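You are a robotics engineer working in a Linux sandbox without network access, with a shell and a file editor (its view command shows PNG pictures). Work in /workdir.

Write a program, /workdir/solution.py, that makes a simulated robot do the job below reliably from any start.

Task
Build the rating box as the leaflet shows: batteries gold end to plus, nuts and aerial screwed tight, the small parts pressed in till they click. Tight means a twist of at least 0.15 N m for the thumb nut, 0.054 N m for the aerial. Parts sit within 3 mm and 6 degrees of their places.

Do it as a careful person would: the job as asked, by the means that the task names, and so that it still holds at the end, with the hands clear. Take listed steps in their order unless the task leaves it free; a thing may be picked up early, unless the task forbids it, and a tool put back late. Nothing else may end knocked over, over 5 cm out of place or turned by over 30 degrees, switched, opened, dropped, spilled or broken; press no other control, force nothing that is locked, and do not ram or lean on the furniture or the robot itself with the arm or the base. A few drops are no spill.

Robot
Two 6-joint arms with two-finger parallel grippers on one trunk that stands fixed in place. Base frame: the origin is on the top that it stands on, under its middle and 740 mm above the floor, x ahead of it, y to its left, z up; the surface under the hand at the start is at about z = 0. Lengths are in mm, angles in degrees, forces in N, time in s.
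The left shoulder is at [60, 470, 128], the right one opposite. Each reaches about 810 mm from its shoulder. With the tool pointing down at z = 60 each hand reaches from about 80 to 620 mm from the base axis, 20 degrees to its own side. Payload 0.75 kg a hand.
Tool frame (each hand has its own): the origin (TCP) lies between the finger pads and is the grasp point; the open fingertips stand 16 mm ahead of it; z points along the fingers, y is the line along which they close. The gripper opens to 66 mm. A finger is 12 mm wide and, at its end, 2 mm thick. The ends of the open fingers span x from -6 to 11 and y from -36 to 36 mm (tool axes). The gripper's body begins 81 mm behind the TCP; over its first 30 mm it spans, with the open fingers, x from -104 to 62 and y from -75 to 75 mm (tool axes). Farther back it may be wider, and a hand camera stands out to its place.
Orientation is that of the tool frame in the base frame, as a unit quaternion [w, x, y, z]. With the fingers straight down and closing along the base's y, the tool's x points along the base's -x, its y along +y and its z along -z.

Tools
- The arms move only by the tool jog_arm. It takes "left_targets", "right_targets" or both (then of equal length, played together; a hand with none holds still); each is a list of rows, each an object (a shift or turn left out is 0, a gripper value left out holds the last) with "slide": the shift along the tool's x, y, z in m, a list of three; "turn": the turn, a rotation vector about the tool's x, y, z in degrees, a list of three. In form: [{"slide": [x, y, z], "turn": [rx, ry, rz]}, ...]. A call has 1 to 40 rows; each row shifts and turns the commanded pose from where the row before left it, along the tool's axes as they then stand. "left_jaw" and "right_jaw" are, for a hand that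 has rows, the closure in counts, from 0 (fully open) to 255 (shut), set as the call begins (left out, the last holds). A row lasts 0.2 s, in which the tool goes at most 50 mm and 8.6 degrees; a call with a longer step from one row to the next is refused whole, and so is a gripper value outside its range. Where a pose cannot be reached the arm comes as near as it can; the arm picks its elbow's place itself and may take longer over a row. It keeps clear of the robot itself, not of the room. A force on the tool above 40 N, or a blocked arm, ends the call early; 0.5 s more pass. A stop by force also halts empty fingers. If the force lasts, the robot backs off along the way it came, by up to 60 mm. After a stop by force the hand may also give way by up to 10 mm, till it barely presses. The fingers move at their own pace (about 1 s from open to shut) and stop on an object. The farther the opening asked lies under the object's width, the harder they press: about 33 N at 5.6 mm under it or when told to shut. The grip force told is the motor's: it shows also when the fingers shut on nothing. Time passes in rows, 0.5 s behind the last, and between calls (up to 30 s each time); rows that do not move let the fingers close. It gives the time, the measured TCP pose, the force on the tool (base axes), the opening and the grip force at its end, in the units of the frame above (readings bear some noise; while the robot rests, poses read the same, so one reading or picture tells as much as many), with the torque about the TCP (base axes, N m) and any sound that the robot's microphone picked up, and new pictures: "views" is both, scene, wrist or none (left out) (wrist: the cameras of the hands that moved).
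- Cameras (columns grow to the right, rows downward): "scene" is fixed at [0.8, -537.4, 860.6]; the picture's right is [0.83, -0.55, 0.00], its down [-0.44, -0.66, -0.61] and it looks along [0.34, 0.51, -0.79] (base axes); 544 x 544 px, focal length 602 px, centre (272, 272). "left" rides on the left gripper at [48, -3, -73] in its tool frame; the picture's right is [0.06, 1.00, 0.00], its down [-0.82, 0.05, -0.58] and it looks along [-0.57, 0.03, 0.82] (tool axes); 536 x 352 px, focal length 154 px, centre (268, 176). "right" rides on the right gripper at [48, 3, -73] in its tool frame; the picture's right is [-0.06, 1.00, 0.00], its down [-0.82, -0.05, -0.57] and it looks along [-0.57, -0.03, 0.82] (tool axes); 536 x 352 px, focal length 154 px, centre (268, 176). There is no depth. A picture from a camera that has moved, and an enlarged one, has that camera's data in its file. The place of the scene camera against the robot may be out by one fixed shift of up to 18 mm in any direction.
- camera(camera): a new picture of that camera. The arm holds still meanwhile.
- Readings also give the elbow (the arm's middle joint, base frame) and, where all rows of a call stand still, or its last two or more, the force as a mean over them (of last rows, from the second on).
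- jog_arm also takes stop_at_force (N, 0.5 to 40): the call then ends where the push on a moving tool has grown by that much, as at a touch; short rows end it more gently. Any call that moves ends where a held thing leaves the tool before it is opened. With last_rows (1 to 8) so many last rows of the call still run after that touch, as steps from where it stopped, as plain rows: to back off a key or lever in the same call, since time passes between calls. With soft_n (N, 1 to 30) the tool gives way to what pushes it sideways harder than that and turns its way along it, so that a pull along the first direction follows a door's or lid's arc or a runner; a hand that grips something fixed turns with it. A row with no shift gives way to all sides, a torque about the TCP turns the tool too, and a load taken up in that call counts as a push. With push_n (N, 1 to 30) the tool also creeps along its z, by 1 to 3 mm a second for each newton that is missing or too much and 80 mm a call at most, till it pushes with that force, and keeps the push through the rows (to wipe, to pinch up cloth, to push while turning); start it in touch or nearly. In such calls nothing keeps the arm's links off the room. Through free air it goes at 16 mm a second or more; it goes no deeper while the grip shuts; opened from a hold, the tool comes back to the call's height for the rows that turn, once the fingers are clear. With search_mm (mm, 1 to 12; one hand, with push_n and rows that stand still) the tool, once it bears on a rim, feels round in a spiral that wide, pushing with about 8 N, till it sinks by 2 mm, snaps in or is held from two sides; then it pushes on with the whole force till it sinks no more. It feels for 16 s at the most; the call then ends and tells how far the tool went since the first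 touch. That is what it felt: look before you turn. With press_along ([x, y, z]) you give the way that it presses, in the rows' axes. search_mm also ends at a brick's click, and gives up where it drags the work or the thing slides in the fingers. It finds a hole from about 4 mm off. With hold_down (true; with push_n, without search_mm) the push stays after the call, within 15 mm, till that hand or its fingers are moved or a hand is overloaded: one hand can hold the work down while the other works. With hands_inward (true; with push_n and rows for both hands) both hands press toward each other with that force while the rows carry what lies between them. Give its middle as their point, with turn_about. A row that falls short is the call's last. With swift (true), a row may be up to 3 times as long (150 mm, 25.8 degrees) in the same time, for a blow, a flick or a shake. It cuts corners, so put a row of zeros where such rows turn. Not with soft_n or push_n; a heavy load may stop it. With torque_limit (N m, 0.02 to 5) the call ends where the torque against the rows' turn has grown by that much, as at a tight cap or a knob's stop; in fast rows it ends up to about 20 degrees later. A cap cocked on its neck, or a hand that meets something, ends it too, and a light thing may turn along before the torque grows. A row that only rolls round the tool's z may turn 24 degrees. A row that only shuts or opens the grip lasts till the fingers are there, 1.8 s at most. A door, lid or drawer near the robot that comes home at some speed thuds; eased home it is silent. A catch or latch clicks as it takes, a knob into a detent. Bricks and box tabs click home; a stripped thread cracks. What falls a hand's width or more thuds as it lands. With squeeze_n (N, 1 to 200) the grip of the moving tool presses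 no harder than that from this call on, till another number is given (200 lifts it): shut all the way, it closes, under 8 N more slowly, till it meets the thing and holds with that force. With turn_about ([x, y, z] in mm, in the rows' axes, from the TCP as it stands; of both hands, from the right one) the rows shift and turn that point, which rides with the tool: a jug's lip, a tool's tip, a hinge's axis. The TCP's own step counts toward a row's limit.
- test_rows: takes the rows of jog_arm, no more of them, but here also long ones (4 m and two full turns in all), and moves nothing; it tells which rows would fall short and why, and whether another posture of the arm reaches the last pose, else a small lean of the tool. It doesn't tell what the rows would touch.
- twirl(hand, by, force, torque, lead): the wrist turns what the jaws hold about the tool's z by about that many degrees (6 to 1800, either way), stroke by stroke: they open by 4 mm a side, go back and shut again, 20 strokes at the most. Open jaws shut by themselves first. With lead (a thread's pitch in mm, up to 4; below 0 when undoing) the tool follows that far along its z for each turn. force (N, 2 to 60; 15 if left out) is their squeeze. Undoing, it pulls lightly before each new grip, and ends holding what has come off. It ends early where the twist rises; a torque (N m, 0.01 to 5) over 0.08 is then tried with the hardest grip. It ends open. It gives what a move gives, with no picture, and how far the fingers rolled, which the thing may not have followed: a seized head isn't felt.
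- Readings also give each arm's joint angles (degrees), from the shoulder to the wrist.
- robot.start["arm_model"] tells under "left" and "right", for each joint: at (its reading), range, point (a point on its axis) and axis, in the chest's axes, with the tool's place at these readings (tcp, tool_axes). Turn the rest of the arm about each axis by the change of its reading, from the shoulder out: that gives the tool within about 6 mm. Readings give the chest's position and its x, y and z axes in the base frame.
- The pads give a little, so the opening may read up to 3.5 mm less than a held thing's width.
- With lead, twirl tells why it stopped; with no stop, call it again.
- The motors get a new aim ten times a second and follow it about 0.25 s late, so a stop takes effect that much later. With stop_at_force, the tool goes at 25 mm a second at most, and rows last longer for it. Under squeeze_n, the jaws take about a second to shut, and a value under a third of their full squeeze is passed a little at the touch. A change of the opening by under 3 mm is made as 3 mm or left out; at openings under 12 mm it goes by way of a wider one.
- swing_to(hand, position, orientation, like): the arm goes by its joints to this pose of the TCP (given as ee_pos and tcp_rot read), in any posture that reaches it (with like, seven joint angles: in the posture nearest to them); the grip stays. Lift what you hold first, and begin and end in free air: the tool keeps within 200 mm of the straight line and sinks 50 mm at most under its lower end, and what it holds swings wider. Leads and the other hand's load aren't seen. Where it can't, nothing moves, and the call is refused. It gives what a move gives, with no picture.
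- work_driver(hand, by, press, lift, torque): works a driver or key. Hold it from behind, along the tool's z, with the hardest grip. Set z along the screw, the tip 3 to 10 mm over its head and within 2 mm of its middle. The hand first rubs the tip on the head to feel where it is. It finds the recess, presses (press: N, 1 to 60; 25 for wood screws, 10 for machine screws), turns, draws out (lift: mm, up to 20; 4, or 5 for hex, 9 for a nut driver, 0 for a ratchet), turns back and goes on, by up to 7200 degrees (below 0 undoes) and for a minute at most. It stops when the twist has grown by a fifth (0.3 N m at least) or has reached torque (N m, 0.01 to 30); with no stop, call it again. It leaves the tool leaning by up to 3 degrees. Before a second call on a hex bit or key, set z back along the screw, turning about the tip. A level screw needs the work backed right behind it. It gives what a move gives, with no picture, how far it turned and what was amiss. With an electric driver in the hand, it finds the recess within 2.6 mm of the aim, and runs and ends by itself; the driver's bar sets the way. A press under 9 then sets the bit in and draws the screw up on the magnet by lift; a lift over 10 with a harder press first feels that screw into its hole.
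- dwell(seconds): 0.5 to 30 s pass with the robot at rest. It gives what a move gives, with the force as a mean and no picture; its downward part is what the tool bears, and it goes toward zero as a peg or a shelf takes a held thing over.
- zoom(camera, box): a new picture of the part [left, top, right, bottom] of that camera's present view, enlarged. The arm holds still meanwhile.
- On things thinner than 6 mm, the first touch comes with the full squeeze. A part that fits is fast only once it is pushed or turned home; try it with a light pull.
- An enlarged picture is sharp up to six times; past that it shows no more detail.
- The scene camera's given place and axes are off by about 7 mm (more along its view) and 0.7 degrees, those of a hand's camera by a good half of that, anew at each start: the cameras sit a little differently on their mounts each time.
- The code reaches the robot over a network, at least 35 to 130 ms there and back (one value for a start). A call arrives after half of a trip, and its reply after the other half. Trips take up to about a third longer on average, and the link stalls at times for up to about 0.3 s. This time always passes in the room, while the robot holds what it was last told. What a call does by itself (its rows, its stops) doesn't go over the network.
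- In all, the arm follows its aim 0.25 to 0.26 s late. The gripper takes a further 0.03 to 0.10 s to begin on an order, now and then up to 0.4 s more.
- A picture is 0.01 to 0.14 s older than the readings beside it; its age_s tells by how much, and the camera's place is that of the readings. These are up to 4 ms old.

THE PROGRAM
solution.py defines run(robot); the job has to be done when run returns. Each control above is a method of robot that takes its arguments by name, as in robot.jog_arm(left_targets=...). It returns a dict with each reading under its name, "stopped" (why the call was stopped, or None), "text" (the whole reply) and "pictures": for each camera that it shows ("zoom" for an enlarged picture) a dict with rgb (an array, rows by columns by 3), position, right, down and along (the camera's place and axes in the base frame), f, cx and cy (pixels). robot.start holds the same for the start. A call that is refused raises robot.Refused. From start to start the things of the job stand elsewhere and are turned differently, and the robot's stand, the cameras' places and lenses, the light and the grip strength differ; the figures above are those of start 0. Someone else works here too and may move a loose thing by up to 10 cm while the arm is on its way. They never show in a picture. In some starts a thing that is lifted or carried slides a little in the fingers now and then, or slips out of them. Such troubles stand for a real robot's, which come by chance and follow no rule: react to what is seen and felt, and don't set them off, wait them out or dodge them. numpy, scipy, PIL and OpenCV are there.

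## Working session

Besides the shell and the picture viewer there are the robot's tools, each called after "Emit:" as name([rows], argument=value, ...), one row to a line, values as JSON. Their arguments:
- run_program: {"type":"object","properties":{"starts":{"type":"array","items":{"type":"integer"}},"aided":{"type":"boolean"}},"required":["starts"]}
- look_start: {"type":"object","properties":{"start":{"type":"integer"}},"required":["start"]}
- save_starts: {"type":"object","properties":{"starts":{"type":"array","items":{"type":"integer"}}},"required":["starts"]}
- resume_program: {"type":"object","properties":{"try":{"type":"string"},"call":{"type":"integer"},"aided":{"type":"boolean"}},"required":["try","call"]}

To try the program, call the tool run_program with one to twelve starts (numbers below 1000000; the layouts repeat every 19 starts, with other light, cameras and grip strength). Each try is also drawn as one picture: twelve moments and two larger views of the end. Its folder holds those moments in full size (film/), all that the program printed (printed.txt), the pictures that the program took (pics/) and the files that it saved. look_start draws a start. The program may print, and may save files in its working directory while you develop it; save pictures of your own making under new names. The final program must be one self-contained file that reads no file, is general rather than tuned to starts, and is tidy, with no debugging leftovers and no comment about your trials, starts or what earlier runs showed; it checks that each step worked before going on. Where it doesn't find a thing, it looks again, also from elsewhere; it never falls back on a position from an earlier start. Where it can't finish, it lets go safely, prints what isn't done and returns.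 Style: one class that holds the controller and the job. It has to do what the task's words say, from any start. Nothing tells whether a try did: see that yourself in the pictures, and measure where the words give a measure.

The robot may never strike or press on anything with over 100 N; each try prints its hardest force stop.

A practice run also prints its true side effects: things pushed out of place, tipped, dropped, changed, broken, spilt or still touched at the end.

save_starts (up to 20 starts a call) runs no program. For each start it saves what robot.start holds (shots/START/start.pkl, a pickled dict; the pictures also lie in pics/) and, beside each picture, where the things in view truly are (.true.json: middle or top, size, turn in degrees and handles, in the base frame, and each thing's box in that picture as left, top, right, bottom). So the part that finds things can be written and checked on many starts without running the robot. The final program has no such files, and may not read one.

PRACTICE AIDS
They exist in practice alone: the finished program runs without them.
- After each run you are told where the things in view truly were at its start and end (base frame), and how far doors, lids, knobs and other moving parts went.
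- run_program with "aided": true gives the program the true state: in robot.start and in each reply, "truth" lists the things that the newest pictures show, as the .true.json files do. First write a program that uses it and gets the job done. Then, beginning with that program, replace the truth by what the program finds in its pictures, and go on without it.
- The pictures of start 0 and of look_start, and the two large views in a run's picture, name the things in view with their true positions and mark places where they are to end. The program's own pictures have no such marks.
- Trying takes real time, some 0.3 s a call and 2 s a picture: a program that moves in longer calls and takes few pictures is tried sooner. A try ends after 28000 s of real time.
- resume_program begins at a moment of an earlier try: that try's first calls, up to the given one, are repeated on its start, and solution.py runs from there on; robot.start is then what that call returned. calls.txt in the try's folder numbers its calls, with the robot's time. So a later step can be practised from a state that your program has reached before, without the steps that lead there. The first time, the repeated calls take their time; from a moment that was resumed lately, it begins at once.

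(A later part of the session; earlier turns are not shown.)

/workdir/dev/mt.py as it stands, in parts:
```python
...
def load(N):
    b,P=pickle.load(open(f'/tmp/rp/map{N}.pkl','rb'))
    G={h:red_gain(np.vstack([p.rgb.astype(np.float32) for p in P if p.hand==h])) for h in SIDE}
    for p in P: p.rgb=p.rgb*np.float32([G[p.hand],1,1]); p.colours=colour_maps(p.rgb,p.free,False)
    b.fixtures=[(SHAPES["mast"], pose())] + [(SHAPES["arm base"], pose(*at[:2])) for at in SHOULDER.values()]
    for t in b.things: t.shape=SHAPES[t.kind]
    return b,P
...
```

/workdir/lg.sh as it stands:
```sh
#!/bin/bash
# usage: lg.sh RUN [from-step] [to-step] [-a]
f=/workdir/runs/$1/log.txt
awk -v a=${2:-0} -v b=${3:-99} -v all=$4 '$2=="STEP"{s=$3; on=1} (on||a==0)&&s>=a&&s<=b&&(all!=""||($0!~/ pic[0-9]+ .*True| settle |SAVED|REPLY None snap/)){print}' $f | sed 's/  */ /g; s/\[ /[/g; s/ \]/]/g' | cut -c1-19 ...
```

Emit:
run_program(starts=[39,40,41,42,43,45,46,47,48,49,52,55])

```text
start 39: the program ran to its end; ended at 1832 s after 792 calls; force stops 0; side effects: none; picture: runs/056_start39/film.png
truly, at the start (base frame, mm): rating box chassis middle [321.0, -67.0, 33.0], turned -92.0 degrees; circuit board middle [206.0, 241.0, 22.0], turned -110.0 degrees; rating box hood middle [423.0, -17.0, 28.0], turned -92.0 degrees; battery middle [361.0, 235.0, 15.0], turned -116.0 degrees; battery middle [406.0, 213.0, 15.0], turned -116.0 degrees; radio module middle [489.0, 126.0, 8.0], turned -164.0 degrees; buzzer middle [241.0, 7.0, 8.0], turned 63.0 degrees; thumb nut middle [87.0, -34.0, 9.0], turned -54.0 degrees; thumb nut middle [178.0, 0.0, 9.0], turned -150.0 degrees; red push button middle [247.0, -376.0, 12.0], turned 155.0 degrees; orange push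 button middle [189.0, -159.0, 12.0], turned 32.0 degrees; yellow push button middle [204.0, -102.0, 12.0], turned 133.0 degrees; green push button middle [348.0, -508.0, 12.0], turned 175.0 degrees; blue push button middle [468.0, -226.0, 12.0], turned -8.0 degrees; volume knob middle [418.0, -228.0, 9.0], turned -152.0 degrees; lamp lens middle [276.0, -475.0, 10.0], turned 166.0 degrees
truly, at the end (base frame, mm): rating box chassis middle [319.0, -67.0, 33.0], turned -93.0 degrees; rating box hood middle [318.0, -68.0, 37.0], turned -93.0 degrees; battery middle [321.0, -24.0, 22.0], turned -93.0 degrees; battery middle [324.0, 40.0, 21.0], turned -93.0 degrees; radio module middle [317.0, -104.0, 31.0], turned 86.0 degrees; thumb nut middle [311.0, -219.0, 62.0], turned -139.0 degrees; thumb nut middle [327.0, 84.0, 62.0], turned 101.0 degrees; red push button middle [326.0, 6.0, 54.0], turned 112.0 degrees; orange push button middle [324.0, -29.0, 54.0], turned 30.0 degrees; yellow push button middle [322.0, -64.0, 54.0], turned 135.0 degrees; green push button middle [321.0, -99.0, 54.0], turned -103.0 degrees; blue push button middle [319.0, -134.0, 54.0], turned -155.0 degrees; volume knob middle [328.0, 45.0, 62.0], turned -91.0 degrees; lamp lens middle [317.0, -166.0, 58.0], turned -139.0 degrees; aerial middle [316.0, -190.0, 90.0], turned 43.0 degrees; aerial holder middle [212.0, -296.0, 6.0], turned -100.0 degrees
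radio: the fingers missed the radio
blue: the blue slipped out of the fingers
The rating box is built.

start 40: the program ran to its end; ended at 1738 s after 754 calls; force stops 0; side effects: none; picture: runs/056_start40/film.png
truly, at the start (base frame, mm): rating box chassis middle [296.0, 46.0, 33.0], turned 90.0 degrees; circuit board middle [232.0, 347.0, 22.0], turned -108.0 degrees; rating box hood middle [393.0, 8.0, 28.0], turned 89.0 degrees; battery middle [373.0, 258.0, 15.0], turned -94.0 degrees; battery middle [423.0, 255.0, 15.0], turned -94.0 degrees; radio module middle [356.0, 328.0, 8.0], turned 180.0 degrees; buzzer middle [468.0, 161.0, 8.0], turned 106.0 degrees; thumb nut middle [134.0, -181.0, 9.0], turned -107.0 degrees; thumb nut middle [282.0, -194.0, 9.0], turned -138.0 degrees; red push button middle [337.0, -233.0, 12.0], turned 146.0 degrees; orange push button middle [92.0, -297.0, 12.0], turned 159.0 degrees; yellow push button middle [410.0, -228.0, 12.0], turned 18.0 degrees; green push button middle [196.0, 2.0, 12.0], turned -51.0 degrees; blue push button middle [503.0, -268.0, 12.0], turned 147.0 degrees; volume knob middle [312.0, -350.0, 9.0], turned 124.0 degrees; lamp lens middle [226.0, -312.0, 10.0], turned 95.0 degrees
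truly, at the end (base frame, mm): rating box chassis middle [296.0, 45.0, 33.0], turned 89.0 degrees; circuit board middle [297.0, 106.0, 24.0], turned 89.0 degrees; rating box hood middle [296.0, 46.0, 37.0], turned 89.0 degrees; battery middle [294.0, -63.0, 21.0], turned 90.0 degrees; battery middle [295.0, 1.0, 22.0], turned 89.0 degrees; radio module middle [296.0, 81.0, 31.0], turned 89.0 degrees; buzzer middle [297.0, 134.0, 31.0], turned 40.0 degrees; thumb nut middle [299.0, 197.0, 62.0], turned -168.0 degrees; thumb nut middle [293.0, -107.0, 62.0], turned -163.0 degrees; red push button middle [290.0, -28.0, 54.0], turned 160.0 degrees; orange push button middle [291.0, 7.0, 54.0], turned 4.0 degrees; yellow push button middle [292.0, 42.0, 54.0], turned 62.0 degrees; green push button middle [292.0, 77.0, 54.0], turned -53.0 degrees; blue push button middle [293.0, 112.0, 54.0], turned -152.0 degrees; volume knob middle [289.0, -67.0, 62.0], turned 156.0 degrees; lamp lens middle [294.0, 144.0, 58.0], turned 175.0 degrees
The rating box is built.

start 41: the program ran to its end; ended at 1730 s after 742 calls; force stops 0; side effects: none; picture: runs/056_start41/film.png
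truly, at the start (base frame, mm): rating box chassis middle [315.0, 88.0, 33.0], turned -88.0 degrees; circuit board middle [178.0, 341.0, 22.0], turned -75.0 degrees; rating box hood middle [408.0, -7.0, 28.0], turned -92.0 degrees; battery middle [430.0, 322.0, 15.0], turned -77.0 degrees; battery middle [479.0, 334.0, 15.0], turned -77.0 degrees; radio module middle [266.0, 311.0, 8.0], turned 0.0 degrees; buzzer middle [258.0, -146.0, 8.0], turned -137.0 degrees; thumb nut middle [310.0, -130.0, 9.0], turned 48.0 degrees; thumb nut middle [160.0, 122.0, 9.0], turned 67.0 degrees; red push button middle [140.0, -239.0, 12.0], turned -126.0 degrees; orange push button middle [473.0, -240.0, 12.0], turned 63.0 degrees; yellow push button middle [385.0, -293.0, 12.0], turned 105.0 degrees; green push button middle [220.0, 68.0, 12.0], turned -22.0 degrees; blue push button middle [135.0, -46.0, 12.0], turned 28.0 degrees; volume knob middle [133.0, -169.0, 9.0], turned -47.0 degrees; lamp lens middle [149.0, 61.0, 10.0], turned 150.0 degrees
truly, at the end (base frame, mm): rating box chassis middle [314.0, 88.0, 33.0], turned -88.0 degrees; rating box hood middle [313.0, 88.0, 37.0], turned -88.0 degrees; battery middle [309.0, 196.0, 21.0], turned -88.0 degrees; battery middle [312.0, 132.0, 21.0], turned -87.0 degrees; radio module middle [315.0, 51.0, 31.0], turned -88.0 degrees; buzzer middle [317.0, -1.0, 31.0], turned -129.0 degrees; thumb nut middle [320.0, -64.0, 62.0], turned -84.0 degrees; red push button middle [314.0, 162.0, 54.0], turned 66.0 degrees; orange push button middle [316.0, 127.0, 54.0], turned -160.0 degrees; yellow push button middle [317.0, 92.0, 54.0], turned 90.0 degrees; green push button middle [319.0, 57.0, 54.0], turned -21.0 degrees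; blue push button middle [320.0, 22.0, 54.0], turned 30.0 degrees; volume knob middle [312.0, 201.0, 62.0], turned -46.0 degrees; lamp lens middle [321.0, -10.0, 58.0], turned -42.0 degrees; aerial middle [322.0, -33.0, 90.0], turned 171.0 degrees; aerial holder middle [316.0, -221.0, 6.0], turned -109.0 degrees
red: the red is not where it was
The rating box is built.

start 42: the program ran to its end; ended at 1608 s after 710 calls; force stops 0; side effects: none; picture: runs/056_start42/film.png
truly, at the start (base frame, mm): rating box chassis middle [241.0, -2.0, 33.0], turned -88.0 degrees; circuit board middle [174.0, 294.0, 22.0], turned -122.0 degrees; rating box hood middle [397.0, -5.0, 28.0], turned -93.0 degrees; battery middle [286.0, 302.0, 15.0], turned -114.0 degrees; battery middle [331.0, 282.0, 15.0], turned -114.0 degrees; radio module middle [117.0, -35.0, 8.0], turned -144.0 degrees; buzzer middle [423.0, 261.0, 8.0], turned -76.0 degrees; thumb nut middle [47.0, 130.0, 9.0], turned 24.0 degrees; thumb nut middle [66.0, -76.0, 9.0], turned -93.0 degrees; red push button middle [224.0, -254.0, 12.0], turned 176.0 degrees; orange push button middle [386.0, -254.0, 12.0], turned -131.0 degrees; yellow push button middle [7.0, -115.0, 12.0], turned 88.0 degrees; green push button middle [161.0, -349.0, 12.0], turned -29.0 degrees; blue push button middle [250.0, -361.0, 12.0], turned -5.0 degrees; volume knob middle [-3.0, 119.0, 9.0], turned -178.0 degrees; lamp lens middle [342.0, -34.0, 10.0], turned 6.0 degrees
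truly, at the end (base frame, mm): rating box chassis middle [241.0, -3.0, 33.0], turned -88.0 degrees; circuit board middle [242.0, -63.0, 24.0], turned -88.0 degrees; rating box hood middle [240.0, -3.0, 37.0], turned -88.0 degrees; battery middle [239.0, 40.0, 21.0], turned -88.0 degrees; battery middle [237.0, 104.0, 21.0], turned -88.0 degrees; thumb nut middle [246.0, -155.0, 62.0], turned -156.0 degrees; red push button middle [241.0, 71.0, 54.0], turned 165.0 degrees; orange push button middle [243.0, 36.0, 54.0], turned -90.0 degrees; yellow push button middle [244.0, 1.0, 54.0], turned -62.0 degrees; green push button middle [245.0, -34.0, 54.0], turned 33.0 degrees; blue push button middle [247.0, -69.0, 54.0], turned 37.0 degrees; volume knob middle [240.0, 110.0, 62.0], turned -10.0 degrees; lamp lens middle [248.0, -101.0, 58.0], turned -11.0 degrees; aerial middle [249.0, -125.0, 90.0], turned 16.0 degrees; board rest middle [174.0, 294.0, 9.0], turned -122.0 degrees; cell cradle middle [307.0, 293.0, 5.0], turned -114.0 degrees
The rating box is built.

start 43: the program ran to its end; ended at 1650 s after 704 calls; force stops 0; side effects: none; picture: runs/056_start43/film.png
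truly, at the start (base frame, mm): rating box chassis middle [340.0, -39.0, 33.0], turned -90.0 degrees; circuit board middle [148.0, 224.0, 22.0], turned -124.0 degrees; rating box hood middle [440.0, -80.0, 28.0], turned -90.0 degrees; battery middle [349.0, 230.0, 15.0], turned -94.0 degrees; battery middle [399.0, 227.0, 15.0], turned -94.0 degrees; radio module middle [220.0, -37.0, 8.0], turned 165.0 degrees; buzzer middle [328.0, 163.0, 8.0], turned -149.0 degrees; thumb nut middle [272.0, -309.0, 9.0], turned -178.0 degrees; thumb nut middle [215.0, -150.0, 9.0], turned 7.0 degrees; red push button middle [457.0, -400.0, 12.0], turned 101.0 degrees; orange push button middle [87.0, -335.0, 12.0], turned -73.0 degrees; yellow push button middle [440.0, -312.0, 12.0], turned 131.0 degrees; green push button middle [277.0, -438.0, 12.0], turned -136.0 degrees; blue push button middle [454.0, -471.0, 12.0], turned 11.0 degrees; volume knob middle [359.0, -387.0, 9.0], turned -159.0 degrees; lamp lens middle [156.0, -61.0, 10.0], turned -112.0 degrees
truly, at the end (base frame, mm): rating box chassis middle [339.0, -38.0, 33.0], turned -89.0 degrees; rating box hood middle [339.0, -39.0, 37.0], turned -89.0 degrees; battery middle [338.0, 69.0, 22.0], turned -90.0 degrees; battery middle [339.0, 5.0, 21.0], turned -90.0 degrees; radio module middle [339.0, -74.0, 31.0], turned -90.0 degrees; buzzer middle [339.0, -126.0, 31.0], turned -118.0 degrees; thumb nut middle [340.0, -190.0, 62.0], turned 115.0 degrees; thumb nut middle [338.0, 114.0, 62.0], turned 9.0 degrees; red push button middle [342.0, 35.0, 54.0], turned 141.0 degrees; orange push button middle [343.0, 0.0, 54.0], turned 140.0 degrees; yellow push button middle [343.0, -35.0, 54.0], turned 165.0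 degrees; green push button middle [344.0, -70.0, 54.0], turned -59.0 degrees; blue push button middle [344.0, -105.0, 54.0], turned 93.0 degrees; volume knob middle [342.0, 74.0, 62.0], turned 179.0 degrees; lamp lens middle [344.0, -137.0, 58.0], turned -138.0 degrees; aerial middle [345.0, -161.0, 91.0], turned 37.0 degrees
The rating box is built.

start 45: the program ran to its end; ended at 1725 s after 763 calls; force stops 0; side effects: none; picture: runs/056_start45/film.png
truly, at the start (base frame, mm): rating box chassis middle [346.0, 82.0, 33.0], turned -96.0 degrees; circuit board middle [307.0, 442.0, 22.0], turned -93.0 degrees; rating box hood middle [479.0, 155.0, 28.0], turned 92.0 degrees; battery middle [369.0, 382.0, 15.0], turned -87.0 degrees; battery middle [419.0, 384.0, 15.0], turned -87.0 degrees; radio module middle [91.0, 264.0, 8.0], turned -21.0 degrees; buzzer middle [418.0, 486.0, 8.0], turned 154.0 degrees; thumb nut middle [164.0, 205.0, 9.0], turned -56.0 degrees; thumb nut middle [428.0, -171.0, 9.0], turned -111.0 degrees; red push button middle [295.0, -329.0, 12.0], turned 81.0 degrees; orange push button middle [488.0, -170.0, 12.0], turned 125.0 degrees; yellow push button middle [475.0, -80.0, 12.0], turned -115.0 degrees; green push button middle [332.0, -214.0, 12.0], turned -81.0 degrees; blue push button middle [239.0, 139.0, 12.0], turned -123.0 degrees; volume knob middle [242.0, -224.0, 9.0], turned -116.0 degrees; lamp lens middle [230.0, -8.0, 10.0], turned 21.0 degrees
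truly, at the end (base frame, mm): rating box chassis middle [345.0, 82.0, 33.0], turned -96.0 degrees; circuit board middle [338.0, 24.0, 24.0], turned -96.0 degrees; rating box hood middle [345.0, 83.0, 37.0], turned -96.0 degrees; battery middle [356.0, 190.0, 21.0], turned -96.0 degrees; battery middle [350.0, 126.0, 21.0], turned -96.0 degrees; buzzer middle [335.0, -4.0, 31.0], turned 85.0 degrees; thumb nut middle [361.0, 234.0, 62.0], turned -140.0 degrees; thumb nut middle [329.0, -69.0, 62.0], turned 135.0 degrees; red push button middle [357.0, 156.0, 54.0], turned 119.0 degrees; orange push button middle [353.0, 121.0, 54.0], turned -143.0 degrees; yellow push button middle [350.0, 86.0, 54.0], turned -109.0 degrees; green push button middle [346.0, 52.0, 54.0], turned -13.0 degrees; blue push button middle [342.0, 17.0, 54.0], turned -159.0 degrees; volume knob middle [361.0, 195.0, 62.0], turned -84.0 degrees; lamp lens middle [339.0, -15.0, 58.0], turned 83.0 degrees; aerial middle [337.0, -39.0, 90.0], turned 65.0 degrees
red: the red is not where it was
The rating box is built.

start 46: the program ran to its end; ended at 1489 s after 665 calls; force stops 0; side effects: none; picture: runs/056_start46/film.png
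truly, at the start (base frame, mm): rating box chassis middle [327.0, -10.0, 33.0], turned -89.0 degrees; circuit board middle [170.0, 259.0, 22.0], turned -69.0 degrees; rating box hood middle [447.0, -172.0, 28.0], turned -77.0 degrees; battery middle [356.0, 240.0, 15.0], turned -89.0 degrees; battery middle [406.0, 241.0, 15.0], turned -89.0 degrees; radio module middle [175.0, -135.0, 8.0], turned -90.0 degrees; buzzer middle [283.0, 233.0, 8.0], turned 122.0 degrees; thumb nut middle [146.0, 53.0, 9.0], turned -60.0 degrees; thumb nut middle [477.0, 122.0, 9.0], turned -56.0 degrees; red push button middle [129.0, -174.0, 12.0], turned 89.0 degrees; orange push button middle [274.0, -366.0, 12.0], turned 65.0 degrees; yellow push button middle [92.0, -341.0, 12.0], turned 15.0 degrees; green push button middle [44.0, -280.0, 12.0], turned 150.0 degrees; blue push button middle [202.0, -49.0, 12.0], turned -36.0 degrees; volume knob middle [428.0, 115.0, 9.0], turned 54.0 degrees; lamp lens middle [86.0, -140.0, 10.0], turned 64.0 degrees
truly, at the end (base frame, mm): rating box chassis middle [327.0, -11.0, 33.0], turned -88.0 degrees; rating box hood middle [326.0, -12.0, 37.0], turned -88.0 degrees; battery middle [324.0, 96.0, 21.0], turned -88.0 degrees; battery middle [325.0, 32.0, 21.0], turned -88.0 degrees; buzzer middle [328.0, -99.0, 31.0], turned 48.0 degrees; thumb nut middle [331.0, -163.0, 62.0], turned 144.0 degrees; thumb nut middle [322.0, 140.0, 62.0], turned -32.0 degrees; red push button middle [328.0, 62.0, 54.0], turned 9.0 degrees; orange push button middle [329.0, 27.0, 54.0], turned 24.0 degrees; yellow push button middle [330.0, -8.0, 54.0], turned -135.0 degrees; green push button middle [331.0, -43.0, 54.0], turned -19.0 degrees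; blue push button middle [332.0, -78.0, 54.0], turned -34.0 degrees; volume knob middle [327.0, 101.0, 62.0], turned 23.0 degrees; lamp lens middle [333.0, -110.0, 58.0], turned -167.0 degrees; aerial middle [333.0, -134.0, 90.0], turned 137.0 degrees; aerial holder middle [250.0, -274.0, 6.0], turned -111.0 degrees
The rating box is built.

start 47: the program ran to its end; ended at 1997 s after 845 calls; force stops 0; side effects: none; picture: runs/056_start47/film.png
truly, at the start (base frame, mm): rating box chassis middle [315.0, -30.0, 33.0], turned -90.0 degrees; circuit board middle [248.0, 297.0, 22.0], turned -91.0 degrees; rating box hood middle [422.0, 10.0, 28.0], turned -81.0 degrees; battery middle [318.0, 273.0, 15.0], turned -107.0 degrees; battery middle [366.0, 258.0, 15.0], turned -107.0 degrees; radio module middle [452.0, 258.0, 8.0], turned -52.0 degrees; buzzer middle [157.0, -21.0, 8.0], turned 96.0 degrees; thumb nut middle [287.0, -236.0, 9.0], turned 155.0 degrees; thumb nut middle [242.0, -33.0, 9.0], turned 56.0 degrees; red push button middle [144.0, -131.0, 12.0], turned 128.0 degrees; orange push button middle [436.0, -230.0, 12.0], turned -8.0 degrees; yellow push button middle [294.0, -285.0, 12.0], turned 68.0 degrees; green push button middle [98.0, -254.0, 12.0], turned -55.0 degrees; blue push button middle [469.0, -368.0, 12.0], turned -57.0 degrees; volume knob middle [356.0, -443.0, 9.0], turned 169.0 degrees; lamp lens middle [218.0, -84.0, 10.0], turned -2.0 degrees
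truly, at the end (base frame, mm): rating box chassis middle [314.0, -30.0, 33.0], turned -90.0 degrees; circuit board middle [314.0, -91.0, 24.0], turned -90.0 degrees; rating box hood middle [314.0, -30.0, 37.0], turned -90.0 degrees; battery middle [314.0, 14.0, 22.0], turned -90.0 degrees; battery middle [313.0, 78.0, 21.0], turned -90.0 degrees; thumb nut middle [316.0, -182.0, 62.0], turned 105.0 degrees; thumb nut middle [313.0, 122.0, 62.0], turned 140.0 degrees; red push button middle [317.0, 45.0, 54.0], turned 113.0 degrees; orange push button middle [318.0, 10.0, 54.0], turned 32.0 degrees; yellow push button middle [318.0, -25.0, 54.0], turned 111.0 degrees; green push button middle [318.0, -60.0, 54.0], turned -10.0 degrees; blue push button middle [319.0, -95.0, 54.0], turned 0.0 degrees; volume knob middle [317.0, 84.0, 62.0], turned -174.0 degrees; lamp lens middle [319.0, -127.0, 58.0], turned -73.0 degrees; aerial middle [319.0, -151.0, 90.0], turned 114.0 degrees; board rest middle [248.0, 297.0, 9.0], turned -91.0 degrees
hood: the hood slipped out of the fingers
knob: the knob slipped out of the fingers
lens: the lens slipped out of the fingers
The rating box is built.

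start 48: the program ran to its end; ended at 1812 s after 768 calls; force stops 0; side effects: none; picture: runs/056_start48/film.png
truly, at the start (base frame, mm): rating box chassis middle [360.0, -35.0, 33.0], turned -95.0 degrees; circuit board middle [228.0, 239.0, 22.0], turned -108.0 degrees; rating box hood middle [511.0, -85.0, 28.0], turned -89.0 degrees; battery middle [389.0, 202.0, 15.0], turned -59.0 degrees; battery middle [432.0, 228.0, 15.0], turned -59.0 degrees; radio module middle [525.0, 114.0, 8.0], turned -43.0 degrees; buzzer middle [235.0, -88.0, 8.0], turned 102.0 degrees; thumb nut middle [191.0, -180.0, 9.0], turned 117.0 degrees; thumb nut middle [263.0, -149.0, 9.0], turned -154.0 degrees; red push button middle [122.0, -274.0, 12.0], turned -114.0 degrees; orange push button middle [321.0, -445.0, 12.0], turned -177.0 degrees; yellow push button middle [498.0, -367.0, 12.0], turned 129.0 degrees; green push button middle [275.0, -391.0, 12.0], turned 45.0 degrees; blue push button middle [555.0, -402.0, 12.0], turned -106.0 degrees; volume knob middle [253.0, -340.0, 9.0], turned -153.0 degrees; lamp lens middle [381.0, -384.0, 10.0], turned -159.0 degrees
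truly, at the end (base frame, mm): rating box chassis middle [356.0, -40.0, 33.0], turned -95.0 degrees; rating box hood middle [357.0, -39.0, 37.0], turned -95.0 degrees; battery middle [366.0, 68.0, 21.0], turned -95.0 degrees; battery middle [360.0, 4.0, 22.0], turned -95.0 degrees; radio module middle [353.0, -76.0, 31.0], turned -95.0 degrees; thumb nut middle [343.0, -191.0, 62.0], turned 19.0 degrees; thumb nut middle [369.0, 112.0, 62.0], turned 152.0 degrees; red push button middle [367.0, 34.0, 54.0], turned -28.0 degrees; orange push button middle [364.0, -1.0, 54.0], turned 179.0 degrees; yellow push button middle [361.0, -36.0, 54.0], turned -174.0 degrees; green push button middle [358.0, -70.0, 54.0], turned 130.0 degrees; blue push button middle [355.0, -105.0, 54.0], turned -52.0 degrees; volume knob middle [370.0, 73.0, 62.0], turned 142.0 degrees; lamp lens middle [352.0, -137.0, 58.0], turned 138.0 degrees; aerial middle [350.0, -161.0, 90.0], turned 56.0 degrees; board rest middle [228.0, 239.0, 9.0], turned -108.0 degrees
The rating box is built.

start 49: the program ran to its end; ended at 1561 s after 697 calls; force stops 0; side effects: none; picture: runs/056_start49/film.png
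truly, at the start (base frame, mm): rating box chassis middle [311.0, -77.0, 33.0], turned -92.0 degrees; circuit board middle [135.0, 97.0, 22.0], turned -105.0 degrees; rating box hood middle [440.0, -80.0, 28.0], turned -90.0 degrees; battery middle [350.0, 158.0, 15.0], turned -100.0 degrees; battery middle [399.0, 149.0, 15.0], turned -100.0 degrees; radio module middle [196.0, -64.0, 8.0], turned -127.0 degrees; buzzer middle [192.0, 256.0, 8.0], turned 149.0 degrees; thumb nut middle [385.0, 39.0, 9.0], turned -64.0 degrees; thumb nut middle [311.0, -388.0, 9.0], turned 63.0 degrees; red push button middle [346.0, -316.0, 12.0], turned -64.0 degrees; orange push button middle [571.0, -345.0, 12.0], turned -116.0 degrees; yellow push button middle [424.0, -387.0, 12.0], turned -123.0 degrees; green push button middle [269.0, -498.0, 12.0], turned 176.0 degrees; blue push button middle [212.0, -184.0, 12.0], turned 95.0 degrees; volume knob middle [217.0, -446.0, 9.0], turned -30.0 degrees; lamp lens middle [119.0, -230.0, 10.0], turned 79.0 degrees
truly, at the end (base frame, mm): rating box chassis middle [309.0, -78.0, 33.0], turned -92.0 degrees; rating box hood middle [309.0, -78.0, 37.0], turned -92.0 degrees; battery middle [313.0, 30.0, 21.0], turned -92.0 degrees; battery middle [311.0, -34.0, 21.0], turned -93.0 degrees; radio module middle [307.0, -113.0, 31.0], turned -93.0 degrees; buzzer middle [306.0, -165.0, 31.0], turned -140.0 degrees; thumb nut middle [315.0, 74.0, 62.0], turned 118.0 degrees; thumb nut middle [304.0, -230.0, 62.0], turned -6.0 degrees; red push button middle [316.0, -4.0, 54.0], turned -41.0 degrees; orange push button middle [314.0, -39.0, 54.0], turned -53.0 degrees; yellow push button middle [313.0, -74.0, 54.0], turned -62.0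 degrees; green push button middle [312.0, -109.0, 54.0], turned -91.0 degrees; blue push button middle [311.0, -144.0, 54.0], turned 108.0 degrees; volume knob middle [317.0, 35.0, 62.0], turned 173.0 degrees; lamp lens middle [309.0, -176.0, 58.0], turned 26.0 degrees; aerial middle [308.0, -200.0, 90.0], turned 91.0 degrees
The rating box is built.

start 52: the program ran to its end; ended at 2617 s after 1054 calls; force stops 0; side effects: none; picture: runs/056_start52/film.png
truly, at the start (base frame, mm): rating box chassis middle [362.0, 137.0, 33.0], turned -88.0 degrees; circuit board middle [207.0, 428.0, 22.0], turned -95.0 degrees; rating box hood middle [485.0, 165.0, 28.0], turned 89.0 degrees; battery middle [426.0, 419.0, 15.0], turned -119.0 degrees; battery middle [470.0, 395.0, 15.0], turned -119.0 degrees; radio module middle [191.0, 107.0, 8.0], turned 126.0 degrees; buzzer middle [109.0, 41.0, 8.0], turned -12.0 degrees; thumb nut middle [85.0, 182.0, 9.0], turned -146.0 degrees; thumb nut middle [250.0, 17.0, 9.0], turned -140.0 degrees; red push button middle [208.0, -289.0, 12.0], turned -73.0 degrees; orange push button middle [384.0, -112.0, 12.0], turned 6.0 degrees; yellow push button middle [538.0, -166.0, 12.0], turned -146.0 degrees; green push button middle [466.0, -160.0, 12.0], turned -98.0 degrees; blue push button middle [326.0, -80.0, 12.0], turned 165.0 degrees; volume knob middle [105.0, -61.0, 9.0], turned 140.0 degrees; lamp lens middle [273.0, -51.0, 10.0], turned 105.0 degrees
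truly, at the end (base frame, mm): rating box chassis middle [355.0, 139.0, 33.0], turned -89.0 degrees; circuit board middle [357.0, 79.0, 24.0], turned -89.0 degrees; rating box hood middle [355.0, 139.0, 37.0], turned -89.0 degrees; battery middle [354.0, 247.0, 21.0], turned -89.0 degrees; radio module middle [356.0, 103.0, 31.0], turned 91.0 degrees; thumb nut middle [358.0, -13.0, 62.0], turned 84.0 degrees; thumb nut middle [353.0, 291.0, 62.0], turned 172.0 degrees; red push button middle [357.0, 213.0, 54.0], turned -43.0 degrees; orange push button middle [358.0, 178.0, 54.0], turned -49.0 degrees; yellow push button middle [359.0, 143.0, 54.0], turned -156.0 degrees; green push button middle [359.0, 108.0, 54.0], turned -14.0 degrees; blue push button middle [360.0, 73.0, 54.0], turned 166.0 degrees; volume knob middle [357.0, 252.0, 62.0], turned 142.0 degrees; lamp lens middle [360.0, 41.0, 58.0], turned 135.0 degrees; aerial middle [361.0, 17.0, 90.0], turned -143.0 degrees; board rest middle [207.0, 428.0, 9.0], turned -95.0 degrees
radio: the radio does not sit right
radio: the radio does not sit right
radio: the radio is not where it was
The rating box is built.

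start 55: the program ran to its end; ended at 1601 s after 732 calls; force stops 0; side effects: none; picture: runs/056_start55/film.png
truly, at the start (base frame, mm): rating box chassis middle [359.0, 140.0, 33.0], turned -101.0 degrees; circuit board middle [275.0, 411.0, 22.0], turned -77.0 degrees; rating box hood middle [480.0, 79.0, 28.0], turned -90.0 degrees; battery middle [391.0, 404.0, 15.0], turned -83.0 degrees; battery middle [440.0, 410.0, 15.0], turned -83.0 degrees; radio module middle [201.0, 344.0, 8.0], turned -122.0 degrees; buzzer middle [296.0, 509.0, 8.0], turned 62.0 degrees; thumb nut middle [202.0, -117.0, 9.0], turned 92.0 degrees; thumb nut middle [338.0, 378.0, 9.0], turned -90.0 degrees; red push button middle [188.0, -328.0, 12.0], turned -113.0 degrees; orange push button middle [561.0, -127.0, 12.0], turned -121.0 degrees; yellow push button middle [247.0, -236.0, 12.0], turned 115.0 degrees; green push button middle [395.0, -293.0, 12.0], turned 128.0 degrees; blue push button middle [180.0, -47.0, 12.0], turned 79.0 degrees; volume knob middle [271.0, -162.0, 9.0], turned 141.0 degrees; lamp lens middle [247.0, 86.0, 10.0], turned -68.0 degrees
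truly, at the end (base frame, mm): rating box chassis middle [359.0, 140.0, 33.0], turned -100.0 degrees; circuit board middle [347.0, 82.0, 24.0], turned -100.0 degrees; rating box hood middle [358.0, 141.0, 37.0], turned -100.0 degrees; battery middle [378.0, 246.0, 21.0], turned -101.0 degrees; battery middle [367.0, 183.0, 22.0], turned -100.0 degrees; radio module middle [352.0, 106.0, 31.0], turned -100.0 degrees; buzzer middle [342.0, 54.0, 31.0], turned -3.0 degrees; thumb nut middle [331.0, -9.0, 62.0], turned -76.0 degrees; thumb nut middle [386.0, 290.0, 62.0], turned 131.0 degrees; red push button middle [375.0, 213.0, 54.0], turned -169.0 degrees; orange push button middle [369.0, 178.0, 54.0], turned -96.0 degrees; yellow push button middle [363.0, 144.0, 54.0], turned -173.0 degrees; green push button middle [357.0, 109.0, 54.0], turned -105.0 degrees; blue push button middle [350.0, 75.0, 54.0], turned 67.0 degrees; volume knob middle [382.0, 251.0, 62.0], turned 131.0 degrees; lamp lens middle [345.0, 44.0, 58.0], turned 147.0 degrees
radio: the radio slipped out of the fingers
aerial: a pose is out of reach
The rating box is built.
```

```bash
cd /workdir; grep -n -i "radio" src/*.py | cut -c1-230; cat shots/0/pics/*scene*.true.json 2>/dev/null | python -c "
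import json,sys
d=json.load(sys.stdin)
for t in (d if isinstance(d,list) else d.get('things',d)): 
    if 'radio' in str(t) or 'board' in str(t): print(t)
"; ls shots | head -30; ls v | head -80
```

```text
src/b_shapes.py:180:RADIO_SOCKET, BUZZER_SOCKET = -24.3, 28.0
src/b_shapes.py:200:              block("dark", about(RADIO_SOCKET, 11.4), (-5.55, 5.55), (2, 7.6), "tb"),
src/b_shapes.py:201:              block("any", about(RADIO_SOCKET, 9.3), (-3.3, 3.3), on(7.6), ""),
src/b_shapes.py:205:    "radio": [block("dark", (-9, 9), (-3, 3), (0, 6), ""), block("blue", (-13, 13), (-11, 11), (6, 8), "tb"),
src/b_shapes.py:221:OWN_COLOUR = {"chassis": "dark", "hood": "pale", "board": "green", "battery": "blue", "radio": "pale",
src/b_shapes.py:226:KINDS = ("chassis", "hood", "board", "battery", "battery", "radio", "buzzer", "nut", "nut") + BUTTON_COLOURS + ("knob", "lens", "aerial")
src/b_shapes.py:232:HOLDS = {"hood": (31, (2, 0, 2)), "board": (1, (3, 0, 11)), "battery": (0, (3, 0, 12.5)), "radio": (11, (3, 0, 11.5)),
src/b_shapes.py:236:ENTRIES = {"battery": (10.5, 5.5), "board": (6, 0), "radio": (6, 3.5), "buzzer": (5.5, 1), "hood": (15, 0), "nut": (11.2, 7),
src/b_shapes.py:238:CLICKING = ("battery", "radio", "buzzer", "knob", "lens") + BUTTON_COLOURS
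src/b_shapes.py:239:PASSABLE = ("radio", "buzzer", "nut", "knob", "lens") + BUTTON_COLOURS  # from hand to hand
src/b_shapes.py:247:    return [placed @ pose(rz=spin) for spin in range(0, 360, 15 if kind in ROUND else 180 if kind == "radio" else 360)]
src/b_shapes.py:261:        point, pad = carry(placed, (RADIO_SOCKET, 0, 5.2)), (3, 0, 14)
src/b_shapes.py:267:        across = placed[:3, int(kind != "radio" or abs(placed[2, 1]) < abs(placed[2, 0]) + 0.2)]
src/b_shapes.py:321:    for axis in (0, 1) if kind == "radio" else (0,):
src/b_shapes.py:351:         + [("board", "chassis", pose(60, 0, 20)), ("radio", "board", pose(RADIO_SOCKET, 0, 2)),
{'name': 'circuit board', 'centre': [309.0, 278.0, 22.0], 'size': [104.0, 42.0, 8.0], 'yaw': -78.0, 'tilt': 0, 'foot_top_z': [18.0, 26.0], 'box': [149, 168, 199, 205]}
{'name': 'radio module', 'centre': [129.0, 310.0, 8.0], 'size': [26.0, 22.0, 16.0], 'yaw': -27.0, 'tilt': 0, 'foot_top_z': [0.0, 16.0], 'box': [75, 210, 90, 223]}
0
1
10
11
12
13
14
15
16
17
18
2
3
4
5
6
7
8
9
a.png
b.png
```

View /workdir/runs/056_start52/film.png

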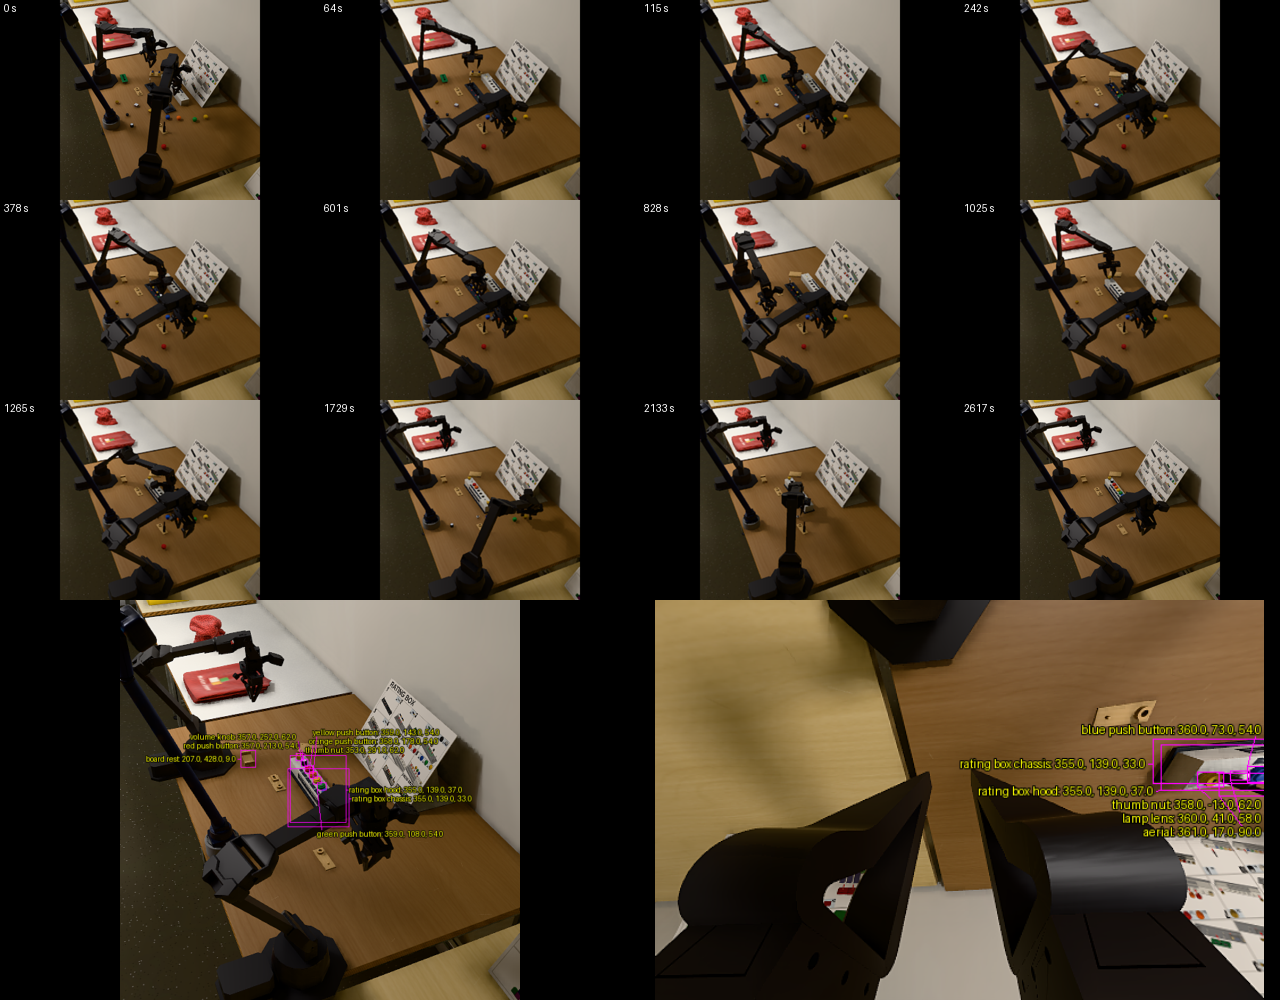

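```bash
cd /workdir && sed -n 196,212p src/b_shapes.py; ls runs/056_start52 | head; ls runs/056_start52/pics | wc -l; ls pics | head -50; grep -n "zoom\|camera" runs/056_start39/calls.txt | sed -n 30,60p | cut -c1-150
```

```text
       block("dark", (-91.3, 83.3), (-24, -13.4), on(ROOF), "t")],
    "leaflet": [block("pale", (0, 297), (-210, 210), (-3, 0))],
    "board": [block("green", (-52, 52), (-21, 21), (0, 2), "t"),
              drum("any", 2.6, on(2), "h", (-44, -14)), drum("any", 2.6, on(2), "h", (44, 14)),
              block("dark", about(RADIO_SOCKET, 11.4), (-5.55, 5.55), (2, 7.6), "tb"),
              block("any", about(RADIO_SOCKET, 9.3), (-3.3, 3.3), on(7.6), ""),
              block("dark", about(2, 6), (-6, 6), (2, 3.5), "t"),
              drum("dark", 6.2, (2, 8), "tbv", (BUZZER_SOCKET, 0))],
    "battery": [drum("blue", 7, (-24.9, 9.7)), drum("brass", 7, (9.7, 24.1), "tv")],
    "radio": [block("dark", (-9, 9), (-3, 3), (0, 6), ""), block("blue", (-13, 13), (-11, 11), (6, 8), "tb"),
              block("metal", (-12.15, 12.15), (-10.1, 10.1), (8, 16), "tv")],
    "buzzer": [drum("dark", 3.4, (0, 5.4), "v"), drum("dark", 8.8, (5.4, 15)), drum("pale", 1.7, on(15), "t")],
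    "nut": [drum("brass", 7.1, (0, 7.3), "v"), drum("brass", 10.8, (7.3, 18)), drum("any", 2.8, on(18), "t")],
    "knob": [drum("dark", 10.3, (0, 17.1)), drum("metal", 8.05, (17.1, 18.4), "t")],
    "lens": [drum("pale", 8.05, (5.2, 15.8)), drum("pale", 5.5, (15.8, 20), ""),
             drum("dark", 4.5, (1.4, 5.2), "bv"), drum("dark", 3.3, (0, 1.4), "b")],
    "aerial": [drum("dark", 7.5, (0, 27.4)), drum("dark", 4.1, (27.4, 72), "tv"), drum("dark", 3.0, (72, 75), "t")],
calls.txt
film
film.png
pics
printed.txt
solution.py
364
66:66 113.9 s zoom
73:73 126.2 s zoom
76:76 133.8 s zoom
81:81 148.7 s zoom
86:86 156.6 s zoom
88:88 159.9 s zoom
90:90 163.3 s zoom
97:97 177.6 s zoom
100:100 185.2 s zoom
106:106 203.9 s zoom
112:112 212.5 s zoom
114:114 215.1 s zoom
117:117 222.9 s zoom
119:119 227.4 s zoom
122:122 232.3 s zoom
125:125 238.7 s zoom
131:131 250.0 s zoom
134:134 257.6 s zoom
137:137 264.8 s zoom
141:141 270.1 s zoom
143:143 276.5 s zoom
146:146 284.1 s zoom
155:155 309.0 s zoom
157:157 313.0 s zoom
159:159 316.8 s zoom
161:161 328.3 s zoom
163:163 332.9 s zoom
165:165 342.3 s zoom
168:168 349.9 s zoom
174:174 363.8 s zoom
184:184 387.9 s zoom
```

```bash
cd /workdir && ls runs/056_start39/pics | head -8; ls runs/056_start39/pics/*.png | wc -l; cat dev/ov.py; grep -n "STEP\|CLASP radio" runs/052_start31/log.txt | head; ./lg.sh 052_start31 3 3 -a | grep pic | head -20; find . -iname "*leaf*" | head
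```

```text
000_left.json
000_left.png
000_right.json
000_right.png
000_scene.json
000_scene.png
003_zoom.json
003_zoom.png
165
import sys,glob
from PIL import Image
# usage: ov.py run cols items...   item = number (overlay) | pN (raw picture) | path
run='/workdir/runs/'+sys.argv[1]; cols=int(sys.argv[2]); ims=[]
raw=sorted(f for f in glob.glob(run+'/pics/*.png') if '/000_' not in f and 'scene' not in f)
for a in sys.argv[3:]:
    if '-' in a and a.replace('-','').isdigit(): lo,hi=map(int,a.split('-')); ims+=[Image.open(f'{run}/ov/{k:03d}.jpg') for k in range(lo,hi+1) if glob.glob(f'{run}/ov/{k:03d}.jpg')]
    elif a.isdigit(): ims.append(Image.open(f'{run}/ov/{int(a):03d}.jpg'))
    elif a[0]=='p' and a[1:].lstrip('-').isdigit(): ims.append(Image.open(raw[int(a[1:])]))
    else: ims.append(Image.open(run+'/'+a))
w,h=536,352; W=Image.new('RGB',(w*min(cols,len(ims)),h*((len(ims)+cols-1)//cols)))
for k,i in enumerate(ims):
    i=i.convert('RGB'); i.thumbnail((w,h)); W.paste(i,(w*(k%cols),h*(k//cols)))
W.save('/workdir/v/a.png')
50:36 STEP 0 battery
79:61 STEP 1 battery
109:87 STEP 2 board
141:120 STEP 3 radio
163:142 CLASP radio True open 21.0 pad [ 2.7  0.1 10.4]
186:164 STEP 4 buzzer
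216:190 STEP 5 hood
249:233 STEP 6 nut
298:346 STEP 7 nut
342:444 STEP 8 red
122 pic38 radio False score 0.54 share 0.00 moved [-0. 0. -0. 0. -0. 0.]
123 pic39 radio False score 0.54 share 0.00 moved [0. 0. -0. 0. -0. 0.]
123 pic39 radio False score 0.54 share 0.00 moved [-0. 0. -0. 0. 0. 0.]
126 pic40 chassis True score 0.83 share 0.92 moved [2.2 2.3 -1.3 0.3 -0.2 0.1]
128 pic41 chassis True score 0.92 share 0.86 moved [-0.1 -1.1 0.5 -0.1 0. 0.1]
130 pic40 radio True score 0.75 share 0.93 moved [-0.1 0.2 -0.2 0.9 0.7 -0.]
130 pic41 radio True score 0.71 share 0.91 moved [-0.9 -2.4 -0.5 -1.3 0.4 -0.1]
130 pic42 radio True score 0.71 share 0.89 moved [0.3 -0.7 0.1 -0.3 -0. -0.2]
134 pic43 radio True score 0.94 share 0.84 moved [-0.2 0.2 -0.6 1.8 2. -0.1]
134 pic44 radio False score 0.59 share 0.74 moved [0. -0. -0. -0. 0. 0.]
135 FOUND radio ([265.0, 259.0, 8.0], 2) pics 40-44 true ['([262.0, 266.0, 8.0], 0)']
137 pic45 radio True score 0.73 share 0.84 moved [-2.8 1.4 -2.3 -1.4 0.3 0.5]
139 pic46 radio True score 0.77 share 0.91 moved [1.7 -0.7 1.4 -0.8 -2. 0.2]
145 pic47 radio True score 0.82 share 0.91 moved [0.2 0.6 0.9 0.7 0.6 0.7]
145 pic47 radio True score 0.82 share 0.89 moved [0.2 1.3 1.9 1.3 0.7 0.7]
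145 pic47 board True score 0.88 share 0.92 moved [-1.4 1.4 0.6 0.3 0.2 -0.]
147 pic48 radio True score 0.83 share 0.88 moved [0. 0.6 0.6 0.7 0.4 -0.1]
147 pic48 radio True score 0.83 share 0.89 moved [0.1 1.4 1.6 1.4 0.5 -0.2]
147 pic48 board True score 0.87 share 0.90 moved [-0.4 -0.1 0. 0. -0. -0.1]
156 pic49 radio True score 0.83 share 0.89 moved [0.1 0.4 0.5 0.4 0. 0.]
```

```bash
cd /workdir && python dev/ov.py 052_start31 3 p42 p44 p45 p46 p47 p48 && ls runs | head -20 && ls runs/001*/pics runs/002*/pics 2>/dev/null | head -60
```

```text
002_start1
003_start3
004_start3
005_start3
006_start3
007_start3
008_start3
009_start3
010_start3
011_start3
012_start3
013_start0
014_start1
014_start10
014_start14
014_start15
014_start17
014_start18
014_start2
014_start4
runs/002_start1/pics:
000_left.json
000_left.png
000_right.json
000_right.png
000_scene.json
000_scene.png
```

View /workdir/v/a.png

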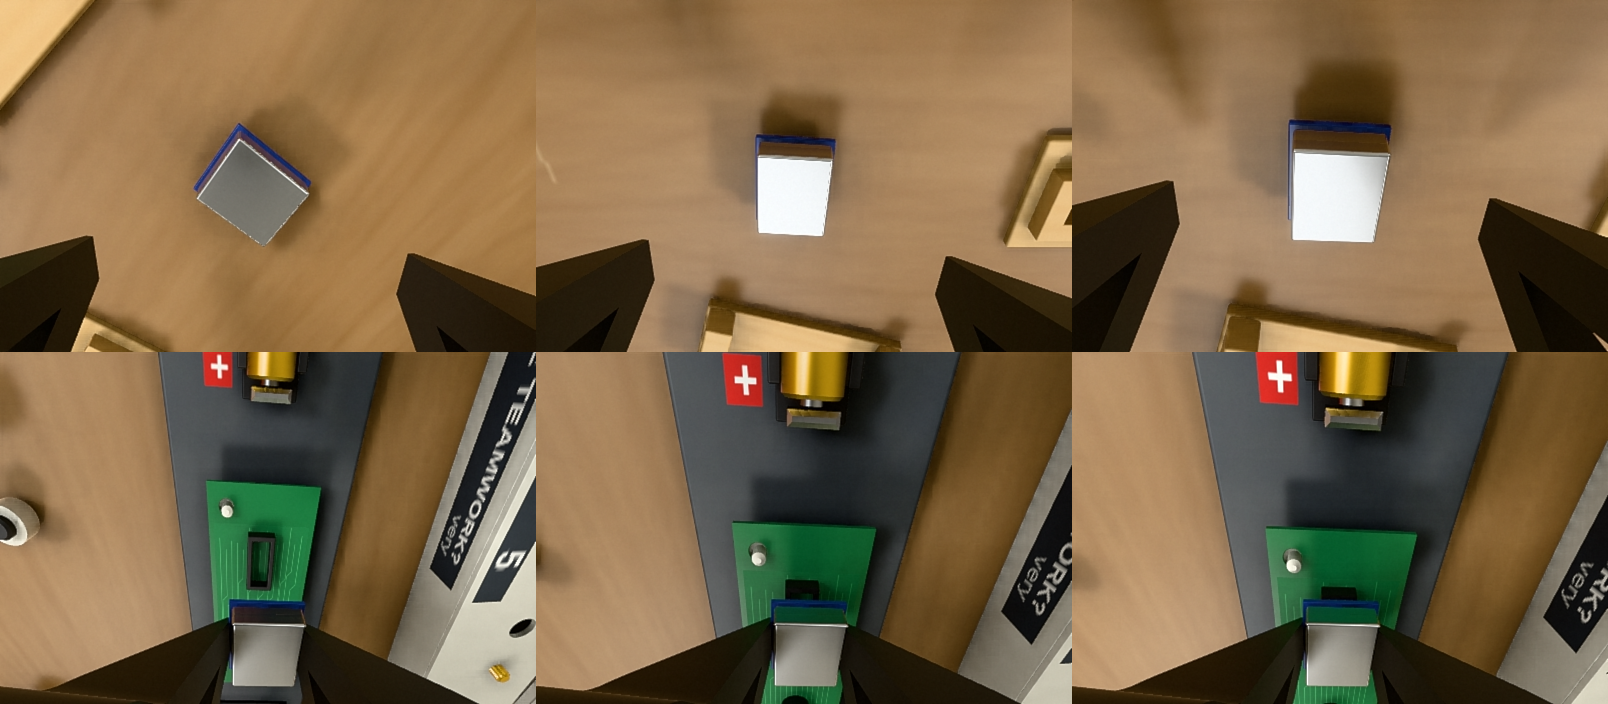

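```bash
cd /workdir && head -c 1500 runs/056_start52/printed.txt; sed -n '150,330p' runs/056_start52/calls.txt | grep -v "jog_arm$" | cut -c1-160 | awk '{printf "%s | ", $0} END{print ""}' | cut -c1-3000; ls runs/056_start52/pics/*.png | sed -n '35,85p' | xargs -n1 basename | tr '\n' ' '
```

```text
radio: the radio does not sit right
radio: the radio does not sit right
radio: the radio is not where it was
The rating box is built.
155 328.1 s zoom | 159 336.6 s zoom | 162 340.6 s zoom | 168 358.7 s zoom | 172 367.4 s zoom | 177 373.3 s zoom | 188 400.3 s zoom | 197 420.6 s zoom | 198 420.9 s zoom | 201 426.3 s zoom | 203 430.1 s zoom | 204 430.4 s zoom | 214 456.7 s zoom | 218 467.9 s zoom | 224 487.1 s zoom | 226 504.3 s zoom | 229 507.5 s zoom | 235 525.4 s zoom | 239 533.8 s zoom | 244 539.7 s zoom | 245 540.1 s zoom | 248 545.5 s zoom | 249 545.7 s zoom | 252 550.7 s zoom | 254 552.6 s zoom | 256 556.4 s zoom | 258 569.2 s zoom | 261 576.9 s zoom | 264 601.2 s zoom | 268 612.2 s zoom | 277 633.5 s zoom | 287 659.8 s zoom | 290 667.0 s zoom | 305 715.3 s zoom | 306 715.5 s zoom | 308 719.8 s zoom | 314 732.7 s zoom | 318 744.3 s zoom | 326 767.3 s zoom | 328 770.8 s zoom | 
1047_zoom.png 104_zoom.png 1050_zoom.png 1063_zoom.png 1097_zoom.png 1123_zoom.png 112_zoom.png 118_zoom.png 121_zoom.png 123_zoom.png 127_zoom.png 130_zoom.png 134_zoom.png 142_zoom.png 144_zoom.png 151_zoom.png 155_zoom.png 158_zoom.png 160_zoom.png 173_zoom.png 176_zoom.png 188_zoom.png 192_zoom.png 196_zoom.png 203_zoom.png 207_zoom.png 212_zoom.png 225_zoom.png 235_zoom.png 236_zoom.png 239_zoom.png 241_zoom.png 242_zoom.png 253_zoom.png 257_zoom.png 264_zoom.png 267_zoom.png 270_zoom.png 276_zoom.png 281_zoom.png 286_zoom.png 287_zoom.png 290_zoom.png 291_zoom.png 294_zoom.png 296_zoom.png 298_zoom.png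 301_zoom.png 304_zoom.png 308_zoom.png 312_zoom.png 
```

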